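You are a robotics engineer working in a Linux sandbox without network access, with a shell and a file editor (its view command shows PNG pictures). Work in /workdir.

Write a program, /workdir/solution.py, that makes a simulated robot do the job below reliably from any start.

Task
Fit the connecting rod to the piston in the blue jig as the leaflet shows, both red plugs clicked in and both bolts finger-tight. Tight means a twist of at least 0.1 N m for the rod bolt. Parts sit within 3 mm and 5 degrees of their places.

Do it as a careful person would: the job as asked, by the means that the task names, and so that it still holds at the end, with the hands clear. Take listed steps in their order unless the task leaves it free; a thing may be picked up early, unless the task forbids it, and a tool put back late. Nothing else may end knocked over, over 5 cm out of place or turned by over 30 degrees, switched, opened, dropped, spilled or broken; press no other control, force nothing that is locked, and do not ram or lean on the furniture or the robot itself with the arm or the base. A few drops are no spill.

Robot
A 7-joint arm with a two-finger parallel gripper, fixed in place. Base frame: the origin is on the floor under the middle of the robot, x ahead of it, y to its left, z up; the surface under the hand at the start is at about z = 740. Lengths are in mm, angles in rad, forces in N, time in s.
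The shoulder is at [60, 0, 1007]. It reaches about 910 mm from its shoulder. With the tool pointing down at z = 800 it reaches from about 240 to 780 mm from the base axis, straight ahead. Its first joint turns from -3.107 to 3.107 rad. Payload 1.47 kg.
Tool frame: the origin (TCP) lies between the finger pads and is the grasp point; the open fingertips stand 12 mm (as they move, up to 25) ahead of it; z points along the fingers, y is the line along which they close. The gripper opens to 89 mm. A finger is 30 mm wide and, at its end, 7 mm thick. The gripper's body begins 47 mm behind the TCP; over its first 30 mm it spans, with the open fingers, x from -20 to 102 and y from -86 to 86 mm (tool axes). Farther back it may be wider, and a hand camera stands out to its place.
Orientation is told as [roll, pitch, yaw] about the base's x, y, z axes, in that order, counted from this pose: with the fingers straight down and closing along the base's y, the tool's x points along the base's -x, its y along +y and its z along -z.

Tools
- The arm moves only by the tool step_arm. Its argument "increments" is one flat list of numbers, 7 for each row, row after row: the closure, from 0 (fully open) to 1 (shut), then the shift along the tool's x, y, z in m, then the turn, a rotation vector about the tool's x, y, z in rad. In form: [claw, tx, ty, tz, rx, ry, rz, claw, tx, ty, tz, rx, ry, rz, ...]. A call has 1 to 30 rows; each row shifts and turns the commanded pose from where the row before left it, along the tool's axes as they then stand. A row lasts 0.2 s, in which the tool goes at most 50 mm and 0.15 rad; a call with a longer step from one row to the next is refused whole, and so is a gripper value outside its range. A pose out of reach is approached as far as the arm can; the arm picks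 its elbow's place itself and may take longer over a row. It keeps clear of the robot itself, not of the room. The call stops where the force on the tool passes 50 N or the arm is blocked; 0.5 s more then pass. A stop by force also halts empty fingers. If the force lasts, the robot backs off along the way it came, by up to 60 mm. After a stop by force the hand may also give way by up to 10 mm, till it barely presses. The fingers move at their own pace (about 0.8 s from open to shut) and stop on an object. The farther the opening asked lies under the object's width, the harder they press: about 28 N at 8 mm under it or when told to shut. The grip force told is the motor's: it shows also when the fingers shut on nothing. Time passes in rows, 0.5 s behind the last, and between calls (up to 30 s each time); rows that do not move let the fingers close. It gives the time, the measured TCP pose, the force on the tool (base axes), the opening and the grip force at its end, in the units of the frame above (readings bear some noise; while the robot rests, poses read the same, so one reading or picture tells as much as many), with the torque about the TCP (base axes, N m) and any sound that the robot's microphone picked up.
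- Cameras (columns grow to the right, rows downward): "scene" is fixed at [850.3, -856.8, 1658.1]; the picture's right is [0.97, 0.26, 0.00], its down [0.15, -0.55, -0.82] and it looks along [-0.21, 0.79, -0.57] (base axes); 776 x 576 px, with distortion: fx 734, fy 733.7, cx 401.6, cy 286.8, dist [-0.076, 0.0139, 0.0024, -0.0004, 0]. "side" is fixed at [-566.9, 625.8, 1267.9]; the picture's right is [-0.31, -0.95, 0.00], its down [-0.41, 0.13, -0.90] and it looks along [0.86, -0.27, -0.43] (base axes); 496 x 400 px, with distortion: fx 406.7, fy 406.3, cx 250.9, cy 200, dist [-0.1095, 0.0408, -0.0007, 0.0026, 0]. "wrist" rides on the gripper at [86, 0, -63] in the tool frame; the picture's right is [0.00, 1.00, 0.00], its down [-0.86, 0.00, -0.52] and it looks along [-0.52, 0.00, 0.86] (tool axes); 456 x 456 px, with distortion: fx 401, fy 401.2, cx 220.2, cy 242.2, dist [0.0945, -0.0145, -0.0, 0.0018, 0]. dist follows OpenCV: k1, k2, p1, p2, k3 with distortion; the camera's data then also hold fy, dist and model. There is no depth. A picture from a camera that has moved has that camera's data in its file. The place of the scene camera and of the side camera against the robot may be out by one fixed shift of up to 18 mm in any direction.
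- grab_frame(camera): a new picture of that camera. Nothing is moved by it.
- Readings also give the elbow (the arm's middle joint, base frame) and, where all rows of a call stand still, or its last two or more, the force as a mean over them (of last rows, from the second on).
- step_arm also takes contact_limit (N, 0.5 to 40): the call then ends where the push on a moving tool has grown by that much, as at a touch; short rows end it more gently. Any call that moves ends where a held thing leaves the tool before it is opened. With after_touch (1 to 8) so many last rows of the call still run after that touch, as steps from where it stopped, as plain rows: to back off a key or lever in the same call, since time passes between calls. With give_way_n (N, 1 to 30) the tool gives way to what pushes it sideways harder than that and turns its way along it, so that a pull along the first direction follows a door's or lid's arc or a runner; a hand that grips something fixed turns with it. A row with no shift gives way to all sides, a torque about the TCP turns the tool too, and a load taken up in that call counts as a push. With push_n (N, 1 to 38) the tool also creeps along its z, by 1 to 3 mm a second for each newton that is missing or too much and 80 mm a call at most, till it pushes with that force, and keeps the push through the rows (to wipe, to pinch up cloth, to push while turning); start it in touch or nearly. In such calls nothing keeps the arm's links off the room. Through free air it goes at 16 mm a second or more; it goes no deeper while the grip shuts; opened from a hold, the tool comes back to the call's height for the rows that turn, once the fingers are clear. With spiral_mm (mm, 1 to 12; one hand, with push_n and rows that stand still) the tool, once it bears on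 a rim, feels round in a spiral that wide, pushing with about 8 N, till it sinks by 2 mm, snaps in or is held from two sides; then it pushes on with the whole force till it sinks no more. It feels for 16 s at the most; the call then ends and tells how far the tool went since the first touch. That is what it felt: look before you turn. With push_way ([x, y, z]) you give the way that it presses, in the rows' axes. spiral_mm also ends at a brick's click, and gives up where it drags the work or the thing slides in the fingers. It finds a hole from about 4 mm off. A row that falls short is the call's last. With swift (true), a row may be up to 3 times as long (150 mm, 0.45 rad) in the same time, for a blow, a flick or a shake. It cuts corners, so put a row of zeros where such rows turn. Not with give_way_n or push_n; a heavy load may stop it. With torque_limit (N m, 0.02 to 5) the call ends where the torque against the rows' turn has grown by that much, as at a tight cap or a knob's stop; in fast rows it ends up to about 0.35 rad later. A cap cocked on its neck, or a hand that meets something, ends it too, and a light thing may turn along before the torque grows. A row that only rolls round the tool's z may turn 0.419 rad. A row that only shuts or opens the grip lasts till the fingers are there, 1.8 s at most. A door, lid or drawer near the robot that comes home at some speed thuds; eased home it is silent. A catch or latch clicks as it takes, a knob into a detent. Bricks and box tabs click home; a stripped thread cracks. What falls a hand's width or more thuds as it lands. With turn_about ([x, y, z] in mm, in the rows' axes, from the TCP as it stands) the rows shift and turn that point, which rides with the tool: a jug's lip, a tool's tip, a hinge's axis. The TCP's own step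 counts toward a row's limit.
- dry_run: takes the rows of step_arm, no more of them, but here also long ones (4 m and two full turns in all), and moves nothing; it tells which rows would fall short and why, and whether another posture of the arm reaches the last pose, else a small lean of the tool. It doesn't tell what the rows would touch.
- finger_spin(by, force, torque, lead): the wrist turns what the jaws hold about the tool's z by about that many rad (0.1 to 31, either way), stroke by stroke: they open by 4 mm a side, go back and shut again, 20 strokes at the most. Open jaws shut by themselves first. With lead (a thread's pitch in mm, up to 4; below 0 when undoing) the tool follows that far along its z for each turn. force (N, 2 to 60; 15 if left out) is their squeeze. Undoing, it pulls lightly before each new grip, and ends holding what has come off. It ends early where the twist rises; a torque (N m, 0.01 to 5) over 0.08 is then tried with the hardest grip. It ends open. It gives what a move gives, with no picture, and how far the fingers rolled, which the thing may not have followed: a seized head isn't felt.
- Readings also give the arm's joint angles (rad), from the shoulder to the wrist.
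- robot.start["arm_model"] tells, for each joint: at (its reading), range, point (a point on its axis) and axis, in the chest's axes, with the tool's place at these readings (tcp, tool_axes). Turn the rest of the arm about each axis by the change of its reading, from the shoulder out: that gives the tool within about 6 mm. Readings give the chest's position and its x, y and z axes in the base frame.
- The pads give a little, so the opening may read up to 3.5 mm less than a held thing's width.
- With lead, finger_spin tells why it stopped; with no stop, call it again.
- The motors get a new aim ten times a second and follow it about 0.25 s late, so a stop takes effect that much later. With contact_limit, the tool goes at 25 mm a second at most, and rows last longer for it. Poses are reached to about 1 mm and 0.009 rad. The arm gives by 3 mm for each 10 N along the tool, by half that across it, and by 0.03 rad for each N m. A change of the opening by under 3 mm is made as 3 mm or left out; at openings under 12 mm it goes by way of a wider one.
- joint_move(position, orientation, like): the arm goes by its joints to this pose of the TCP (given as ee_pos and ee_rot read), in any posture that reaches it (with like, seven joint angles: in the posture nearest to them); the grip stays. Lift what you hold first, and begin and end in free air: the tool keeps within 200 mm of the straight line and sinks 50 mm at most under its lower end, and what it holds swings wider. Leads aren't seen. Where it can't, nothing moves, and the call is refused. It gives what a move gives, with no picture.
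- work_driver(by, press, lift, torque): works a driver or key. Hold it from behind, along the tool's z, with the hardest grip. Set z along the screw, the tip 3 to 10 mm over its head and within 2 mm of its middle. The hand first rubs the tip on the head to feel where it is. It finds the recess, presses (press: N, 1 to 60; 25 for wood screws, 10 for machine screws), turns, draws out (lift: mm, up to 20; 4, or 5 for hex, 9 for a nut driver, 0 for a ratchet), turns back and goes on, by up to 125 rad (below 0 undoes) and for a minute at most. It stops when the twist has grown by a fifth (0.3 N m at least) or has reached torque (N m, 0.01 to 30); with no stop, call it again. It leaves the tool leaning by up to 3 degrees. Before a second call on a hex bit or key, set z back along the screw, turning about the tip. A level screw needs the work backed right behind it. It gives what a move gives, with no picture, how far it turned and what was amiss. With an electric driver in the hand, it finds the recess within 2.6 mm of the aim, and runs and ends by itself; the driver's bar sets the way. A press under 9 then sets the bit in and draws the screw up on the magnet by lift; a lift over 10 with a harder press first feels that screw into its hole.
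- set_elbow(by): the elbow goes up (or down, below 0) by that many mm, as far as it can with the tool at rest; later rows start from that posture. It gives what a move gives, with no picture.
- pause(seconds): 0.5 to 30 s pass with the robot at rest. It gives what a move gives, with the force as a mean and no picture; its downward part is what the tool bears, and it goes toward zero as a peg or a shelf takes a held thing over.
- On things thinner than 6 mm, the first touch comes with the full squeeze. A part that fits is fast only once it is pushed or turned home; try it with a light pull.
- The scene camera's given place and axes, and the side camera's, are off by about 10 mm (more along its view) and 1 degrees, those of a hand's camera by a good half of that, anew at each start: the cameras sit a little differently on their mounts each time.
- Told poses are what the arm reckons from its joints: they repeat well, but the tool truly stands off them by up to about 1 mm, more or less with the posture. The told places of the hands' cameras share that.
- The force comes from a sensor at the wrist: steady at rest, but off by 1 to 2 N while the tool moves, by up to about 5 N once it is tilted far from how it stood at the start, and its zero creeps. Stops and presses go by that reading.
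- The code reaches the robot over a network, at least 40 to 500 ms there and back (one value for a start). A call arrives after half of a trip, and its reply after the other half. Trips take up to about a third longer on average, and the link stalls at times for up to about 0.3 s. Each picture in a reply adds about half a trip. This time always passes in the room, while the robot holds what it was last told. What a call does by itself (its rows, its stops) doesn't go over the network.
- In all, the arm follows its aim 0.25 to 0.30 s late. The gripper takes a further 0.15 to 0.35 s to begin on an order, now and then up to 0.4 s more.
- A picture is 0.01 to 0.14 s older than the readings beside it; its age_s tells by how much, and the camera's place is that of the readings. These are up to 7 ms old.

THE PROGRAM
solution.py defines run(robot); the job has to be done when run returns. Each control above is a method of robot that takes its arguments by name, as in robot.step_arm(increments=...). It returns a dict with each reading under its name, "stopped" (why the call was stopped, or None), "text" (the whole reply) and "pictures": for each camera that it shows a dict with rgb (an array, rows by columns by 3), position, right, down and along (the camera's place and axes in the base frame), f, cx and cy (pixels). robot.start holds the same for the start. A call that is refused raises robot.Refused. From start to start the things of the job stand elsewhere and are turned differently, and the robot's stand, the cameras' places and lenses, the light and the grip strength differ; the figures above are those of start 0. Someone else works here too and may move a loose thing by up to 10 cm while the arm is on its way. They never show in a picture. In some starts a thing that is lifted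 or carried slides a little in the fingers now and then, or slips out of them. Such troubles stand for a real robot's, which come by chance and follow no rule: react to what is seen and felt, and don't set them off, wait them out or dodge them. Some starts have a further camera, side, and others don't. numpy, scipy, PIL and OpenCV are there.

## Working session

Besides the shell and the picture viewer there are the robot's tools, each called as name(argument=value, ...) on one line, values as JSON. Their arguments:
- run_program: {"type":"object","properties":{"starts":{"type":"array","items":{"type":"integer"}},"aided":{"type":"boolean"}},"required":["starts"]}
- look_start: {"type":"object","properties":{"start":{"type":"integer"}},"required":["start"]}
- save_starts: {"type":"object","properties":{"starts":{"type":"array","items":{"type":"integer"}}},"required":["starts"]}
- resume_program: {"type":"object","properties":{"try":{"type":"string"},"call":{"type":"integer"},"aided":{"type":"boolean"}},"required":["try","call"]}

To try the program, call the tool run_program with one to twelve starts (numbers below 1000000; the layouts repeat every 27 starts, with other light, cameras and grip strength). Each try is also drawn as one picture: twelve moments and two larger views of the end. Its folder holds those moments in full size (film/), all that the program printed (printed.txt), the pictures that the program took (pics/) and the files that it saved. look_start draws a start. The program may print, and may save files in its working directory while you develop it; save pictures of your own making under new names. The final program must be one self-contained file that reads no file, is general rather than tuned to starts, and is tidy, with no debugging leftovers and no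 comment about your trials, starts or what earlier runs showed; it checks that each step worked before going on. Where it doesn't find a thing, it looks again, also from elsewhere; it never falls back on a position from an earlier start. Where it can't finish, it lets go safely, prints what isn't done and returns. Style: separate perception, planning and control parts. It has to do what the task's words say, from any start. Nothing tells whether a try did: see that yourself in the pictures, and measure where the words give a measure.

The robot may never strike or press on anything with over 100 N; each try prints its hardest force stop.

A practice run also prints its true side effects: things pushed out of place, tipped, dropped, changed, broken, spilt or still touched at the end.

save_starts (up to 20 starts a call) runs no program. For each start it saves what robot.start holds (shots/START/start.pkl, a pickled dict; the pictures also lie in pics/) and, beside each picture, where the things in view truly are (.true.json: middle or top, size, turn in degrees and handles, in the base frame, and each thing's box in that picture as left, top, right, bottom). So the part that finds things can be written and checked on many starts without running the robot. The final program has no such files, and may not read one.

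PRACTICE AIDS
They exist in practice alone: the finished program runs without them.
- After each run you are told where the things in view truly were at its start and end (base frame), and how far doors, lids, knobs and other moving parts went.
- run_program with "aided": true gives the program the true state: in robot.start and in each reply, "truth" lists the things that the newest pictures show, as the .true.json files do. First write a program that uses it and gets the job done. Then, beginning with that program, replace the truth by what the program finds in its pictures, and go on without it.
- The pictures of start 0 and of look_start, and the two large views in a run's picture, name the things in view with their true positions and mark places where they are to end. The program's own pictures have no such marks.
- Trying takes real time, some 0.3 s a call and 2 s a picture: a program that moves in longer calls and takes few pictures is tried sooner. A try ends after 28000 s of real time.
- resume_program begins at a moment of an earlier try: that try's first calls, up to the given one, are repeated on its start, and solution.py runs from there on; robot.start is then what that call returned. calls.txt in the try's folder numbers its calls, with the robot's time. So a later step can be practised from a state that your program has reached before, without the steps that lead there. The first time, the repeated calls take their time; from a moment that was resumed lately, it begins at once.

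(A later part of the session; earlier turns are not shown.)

```bash
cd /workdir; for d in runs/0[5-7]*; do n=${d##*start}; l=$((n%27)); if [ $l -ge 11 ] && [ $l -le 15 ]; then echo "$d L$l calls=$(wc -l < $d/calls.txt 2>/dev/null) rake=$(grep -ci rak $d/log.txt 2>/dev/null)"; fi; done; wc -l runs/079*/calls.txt
```

```text
runs/050_start14 L14 calls=616 rake=0
runs/052_start14 L14 calls=681 rake=0
runs/060_start119 L11 calls=730 rake=0
runs/069_start146 L11 calls=760 rake=0
runs/069_start147 L12 calls=873 rake=0
runs/070_start148 L13 calls=900 rake=2
runs/070_start149 L14 calls=629 rake=0
runs/070_start150 L15 calls=818 rake=0
runs/071_start150 L15 calls=805 rake=0
runs/072_start150 L15 calls=857 rake=0
  871 runs/079_start168/calls.txt
  772 runs/079_start169/calls.txt
  969 runs/079_start170/calls.txt
  814 runs/079_start171/calls.txt
  750 runs/079_start172/calls.txt
 4176 total
```

run_program(starts=[173,174,175,176])

```text
start 173: the program ran to its end; ended at 1736 s after 755 calls; force stops 0; side effects: none; picture: runs/080_start173/film.png
truly, at the start (base frame, mm): connecting rod middle [552.0, 68.0, 831.0], turned -44.0 degrees; rod bearing cap middle [811.0, -97.0, 757.0], turned 64.0 degrees; bare piston middle [478.0, 209.0, 790.0], turned -45.0 degrees; gudgeon pin middle [490.0, 384.0, 753.0], turned 164.0 degrees; bearing shell middle [879.0, -69.0, 753.0], turned 132.0 degrees; bearing shell middle [769.0, -13.0, 753.0], turned -31.0 degrees; yellow transit core middle [834.0, 29.0, 768.0], turned -58.0 degrees; dowel sleeve middle [232.0, 279.0, 756.0], turned 126.0 degrees; dowel sleeve middle [661.0, 188.0, 748.0], turned 55.0 degrees; red pin plug middle [316.0, 309.0, 767.0], turned 130.0 degrees; red pin plug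 middle [588.0, -62.0, 767.0], turned 131.0 degrees; rod bolt middle [432.0, 127.0, 754.0], turned -151.0 degrees; rod bolt middle [348.0, 275.0, 755.0], turned -11.0 degrees; orange rod stand middle [559.0, 75.0, 816.0], turned -44.0 degrees; wide parts board middle [328.0, 326.0, 759.0], turned -43.0 degrees
truly, at the end (base frame, mm): connecting rod middle [478.0, 209.0, 859.0], turned -46.0 degrees; rod bearing cap middle [477.0, 209.0, 953.0], turned 135.0 degrees; bare piston middle [478.0, 209.0, 790.0], turned -46.0 degrees; bearing shell middle [478.0, 209.0, 923.0], turned 134.0 degrees; bearing shell middle [478.0, 210.0, 949.0], turned -46.0 degrees; yellow transit core middle [477.0, 210.0, 935.0], turned -46.0 degrees; dowel sleeve middle [452.0, 183.0, 937.0], turned 142.0 degrees; red pin plug middle [452.0, 235.0, 801.0], turned 40.0 degrees; red pin plug middle [504.0, 183.0, 801.0], turned 44.0 degrees; rod bolt middle [504.0, 235.0, 947.0], turned -83.0 degrees; rod bolt middle [452.0, 184.0, 947.0], turned -56.0 degrees; orange rod stand middle [559.0, 76.0, 816.0], turned -44.0 degrees; wide parts board middle [328.0, 326.0, 759.0], turned -43.0 degrees
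All parts are fitted.

start 174: the program ran to its end; ended at 1805 s after 809 calls; force stops 0; side effects: none; picture: runs/080_start174/film.png
truly, at the start (base frame, mm): 
truly, at the end (base frame, mm): connecting rod middle [443.0, 316.0, 859.0], turned -45.0 degrees; rod bearing cap middle [443.0, 316.0, 953.0], turned -45.0 degrees; bare piston middle [443.0, 315.0, 790.0], turned -45.0 degrees; gudgeon pin middle [443.0, 315.0, 801.0], turned 135.0 degrees; bearing shell middle [443.0, 316.0, 923.0], turned 135.0 degrees; bearing shell middle [442.0, 316.0, 949.0], turned -45.0 degrees; yellow transit core middle [443.0, 316.0, 935.0], turned 135.0 degrees; dowel sleeve middle [417.0, 290.0, 937.0], turned -36.0 degrees; red pin plug middle [417.0, 341.0, 801.0], turned 45.0 degrees; red pin plug middle [469.0, 289.0, 801.0], turned 45.0 degrees; rod bolt middle [417.0, 290.0, 947.0], turned 8.0 degrees; rod bolt middle [468.0, 342.0, 947.0], turned 151.0 degrees; orange rod stand middle [534.0, 191.0, 816.0], turned -56.0 degrees
All parts are fitted.

start 175: the program ran to its end; ended at 2301 s after 739 calls; force stops 0; side effects: none; picture: runs/080_start175/film.png
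truly, at the start (base frame, mm): connecting rod middle [535.0, 335.0, 831.0], turned -40.0 degrees; rod bearing cap middle [709.0, 68.0, 757.0], turned -72.0 degrees; bare piston middle [407.0, 421.0, 790.0], turned -45.0 degrees; gudgeon pin middle [457.0, 543.0, 753.0], turned -136.0 degrees; bearing shell middle [464.0, 205.0, 753.0], turned 30.0 degrees; bearing shell middle [648.0, 112.0, 753.0], turned -52.0 degrees; yellow transit core middle [393.0, 257.0, 768.0], turned 137.0 degrees; dowel sleeve middle [519.0, 472.0, 748.0], turned -72.0 degrees; dowel sleeve middle [213.0, 449.0, 756.0], turned 156.0 degrees; red pin plug middle [264.0, 546.0, 767.0], turned 119.0 degrees; red pin plug middle [523.0, 137.0, 767.0], turned 126.0 degrees; rod bolt middle [109.0, 492.0, 746.0], turned -140.0 degrees; rod bolt middle [190.0, 590.0, 752.0], turned 24.0 degrees; orange rod stand middle [542.0, 342.0, 816.0], turned -40.0 degrees; narrow parts board middle [591.0, 196.0, 753.0], turned -47.0 degrees
truly, at the end (base frame, mm): connecting rod middle [408.0, 422.0, 859.0], turned -45.0 degrees; rod bearing cap middle [710.0, 70.0, 757.0], turned -72.0 degrees; bare piston middle [408.0, 421.0, 790.0], turned -45.0 degrees; gudgeon pin middle [408.0, 422.0, 801.0], turned -45.0 degrees; bearing shell middle [464.0, 205.0, 753.0], turned 30.0 degrees; bearing shell middle [648.0, 112.0, 753.0], turned -52.0 degrees; yellow transit core middle [393.0, 257.0, 768.0], turned 137.0 degrees; dowel sleeve middle [540.0, 489.0, 748.0], turned -81.0 degrees; dowel sleeve middle [213.0, 449.0, 756.0], turned 156.0 degrees; red pin plug middle [382.0, 447.0, 801.0], turned -133.0 degrees; red pin plug middle [434.0, 395.0, 801.0], turned 45.0 degrees; rod bolt middle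 [109.0, 492.0, 746.0], turned -140.0 degrees; rod bolt middle [190.0, 590.0, 752.0], turned 24.0 degrees; orange rod stand middle [542.0, 342.0, 816.0], turned -40.0 degrees
rod: it is needed once more, to rake the sleeve out
rod: it is needed once more, to rake the sleeve out
rear sleeve: there is no way to take the sleeve
rear sleeve: there is no way to take the sleeve
rear sleeve: there is no way to take the sleeve
rear sleeve: there is no way to take the sleeve
rear sleeve: there is no way to take the sleeve
rear sleeve: there is no way to take the sleeve
rear sleeve: there is no way to take the sleeve
rear sleeve: there is no way to take the sleeve
rear sleeve: there is no way to take the sleeve
rear sleeve: there is no way to take the sleeve
Not done: rear sleeve, front sleeve, lower shell, core, upper shell, cap, rear bolt, front bolt.

start 176: the program ran to its end; ended at 1540 s after 844 calls; force stops 0; side effects: none; picture: runs/080_start176/film.png
truly, at the start (base frame, mm): connecting rod middle [545.0, 191.0, 831.0], turned -48.0 degrees; rod bearing cap middle [720.0, 18.0, 757.0], turned -161.0 degrees; bare piston middle [478.0, 351.0, 790.0], turned -45.0 degrees; gudgeon pin middle [620.0, 299.0, 753.0], turned 103.0 degrees; bearing shell middle [777.0, -49.0, 753.0], turned 136.0 degrees; bearing shell middle [775.0, 88.0, 753.0], turned -64.0 degrees; yellow transit core middle [692.0, 218.0, 776.0], turned -136.0 degrees; dowel sleeve middle [493.0, 482.0, 748.0], turned -36.0 degrees; dowel sleeve middle [340.0, 326.0, 748.0], turned 112.0 degrees; red pin plug middle [309.0, 479.0, 767.0], turned 133.0 degrees; red pin plug middle [585.0, 75.0, 767.0], turned 124.0 degrees; rod bolt middle [323.0, 369.0, 752.0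], turned 43.0 degrees; rod bolt middle [259.0, 369.0, 747.0], turned -90.0 degrees; wide parts board middle [320.0, 496.0, 759.0], turned -40.0 degrees; rod leaflet middle [71.0, 752.0, 873.0], turned -35.0 degrees
truly, at the end (base frame, mm): connecting rod middle [478.0, 351.0, 859.0], turned -46.0 degrees; rod bearing cap middle [478.0, 351.0, 953.0], turned 134.0 degrees; bare piston middle [478.0, 350.0, 790.0], turned -45.0 degrees; gudgeon pin middle [479.0, 350.0, 801.0], turned 135.0 degrees; bearing shell middle [478.0, 351.0, 923.0], turned -46.0 degrees; bearing shell middle [478.0, 352.0, 949.0], turned -47.0 degrees; yellow transit core middle [478.0, 352.0, 935.0], turned -46.0 degrees; dowel sleeve middle [505.0, 376.0, 937.0], turned 8.0 degrees; red pin plug middle [452.0, 376.0, 801.0], turned 28.0 degrees; red pin plug middle [505.0, 324.0, 801.0], turned 45.0 degrees; rod bolt middle [452.0, 325.0, 947.0], turned 74.0 degrees; rod bolt middle [504.0, 376.0, 947.0], turned -97.0 degrees; orange rod stand middle [552.0, 197.0, 816.0], turned -48.0 degrees
front sleeve: the jaws did not close on the sleeve as they should
lower shell: the arm was stopped on its way (the held thing left the tool)
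front bolt: the bolt did not come up
All parts are fitted.
```

```bash
cd /workdir; cat src/*.py | cmp - solution.py && echo same
```

```text
same
```

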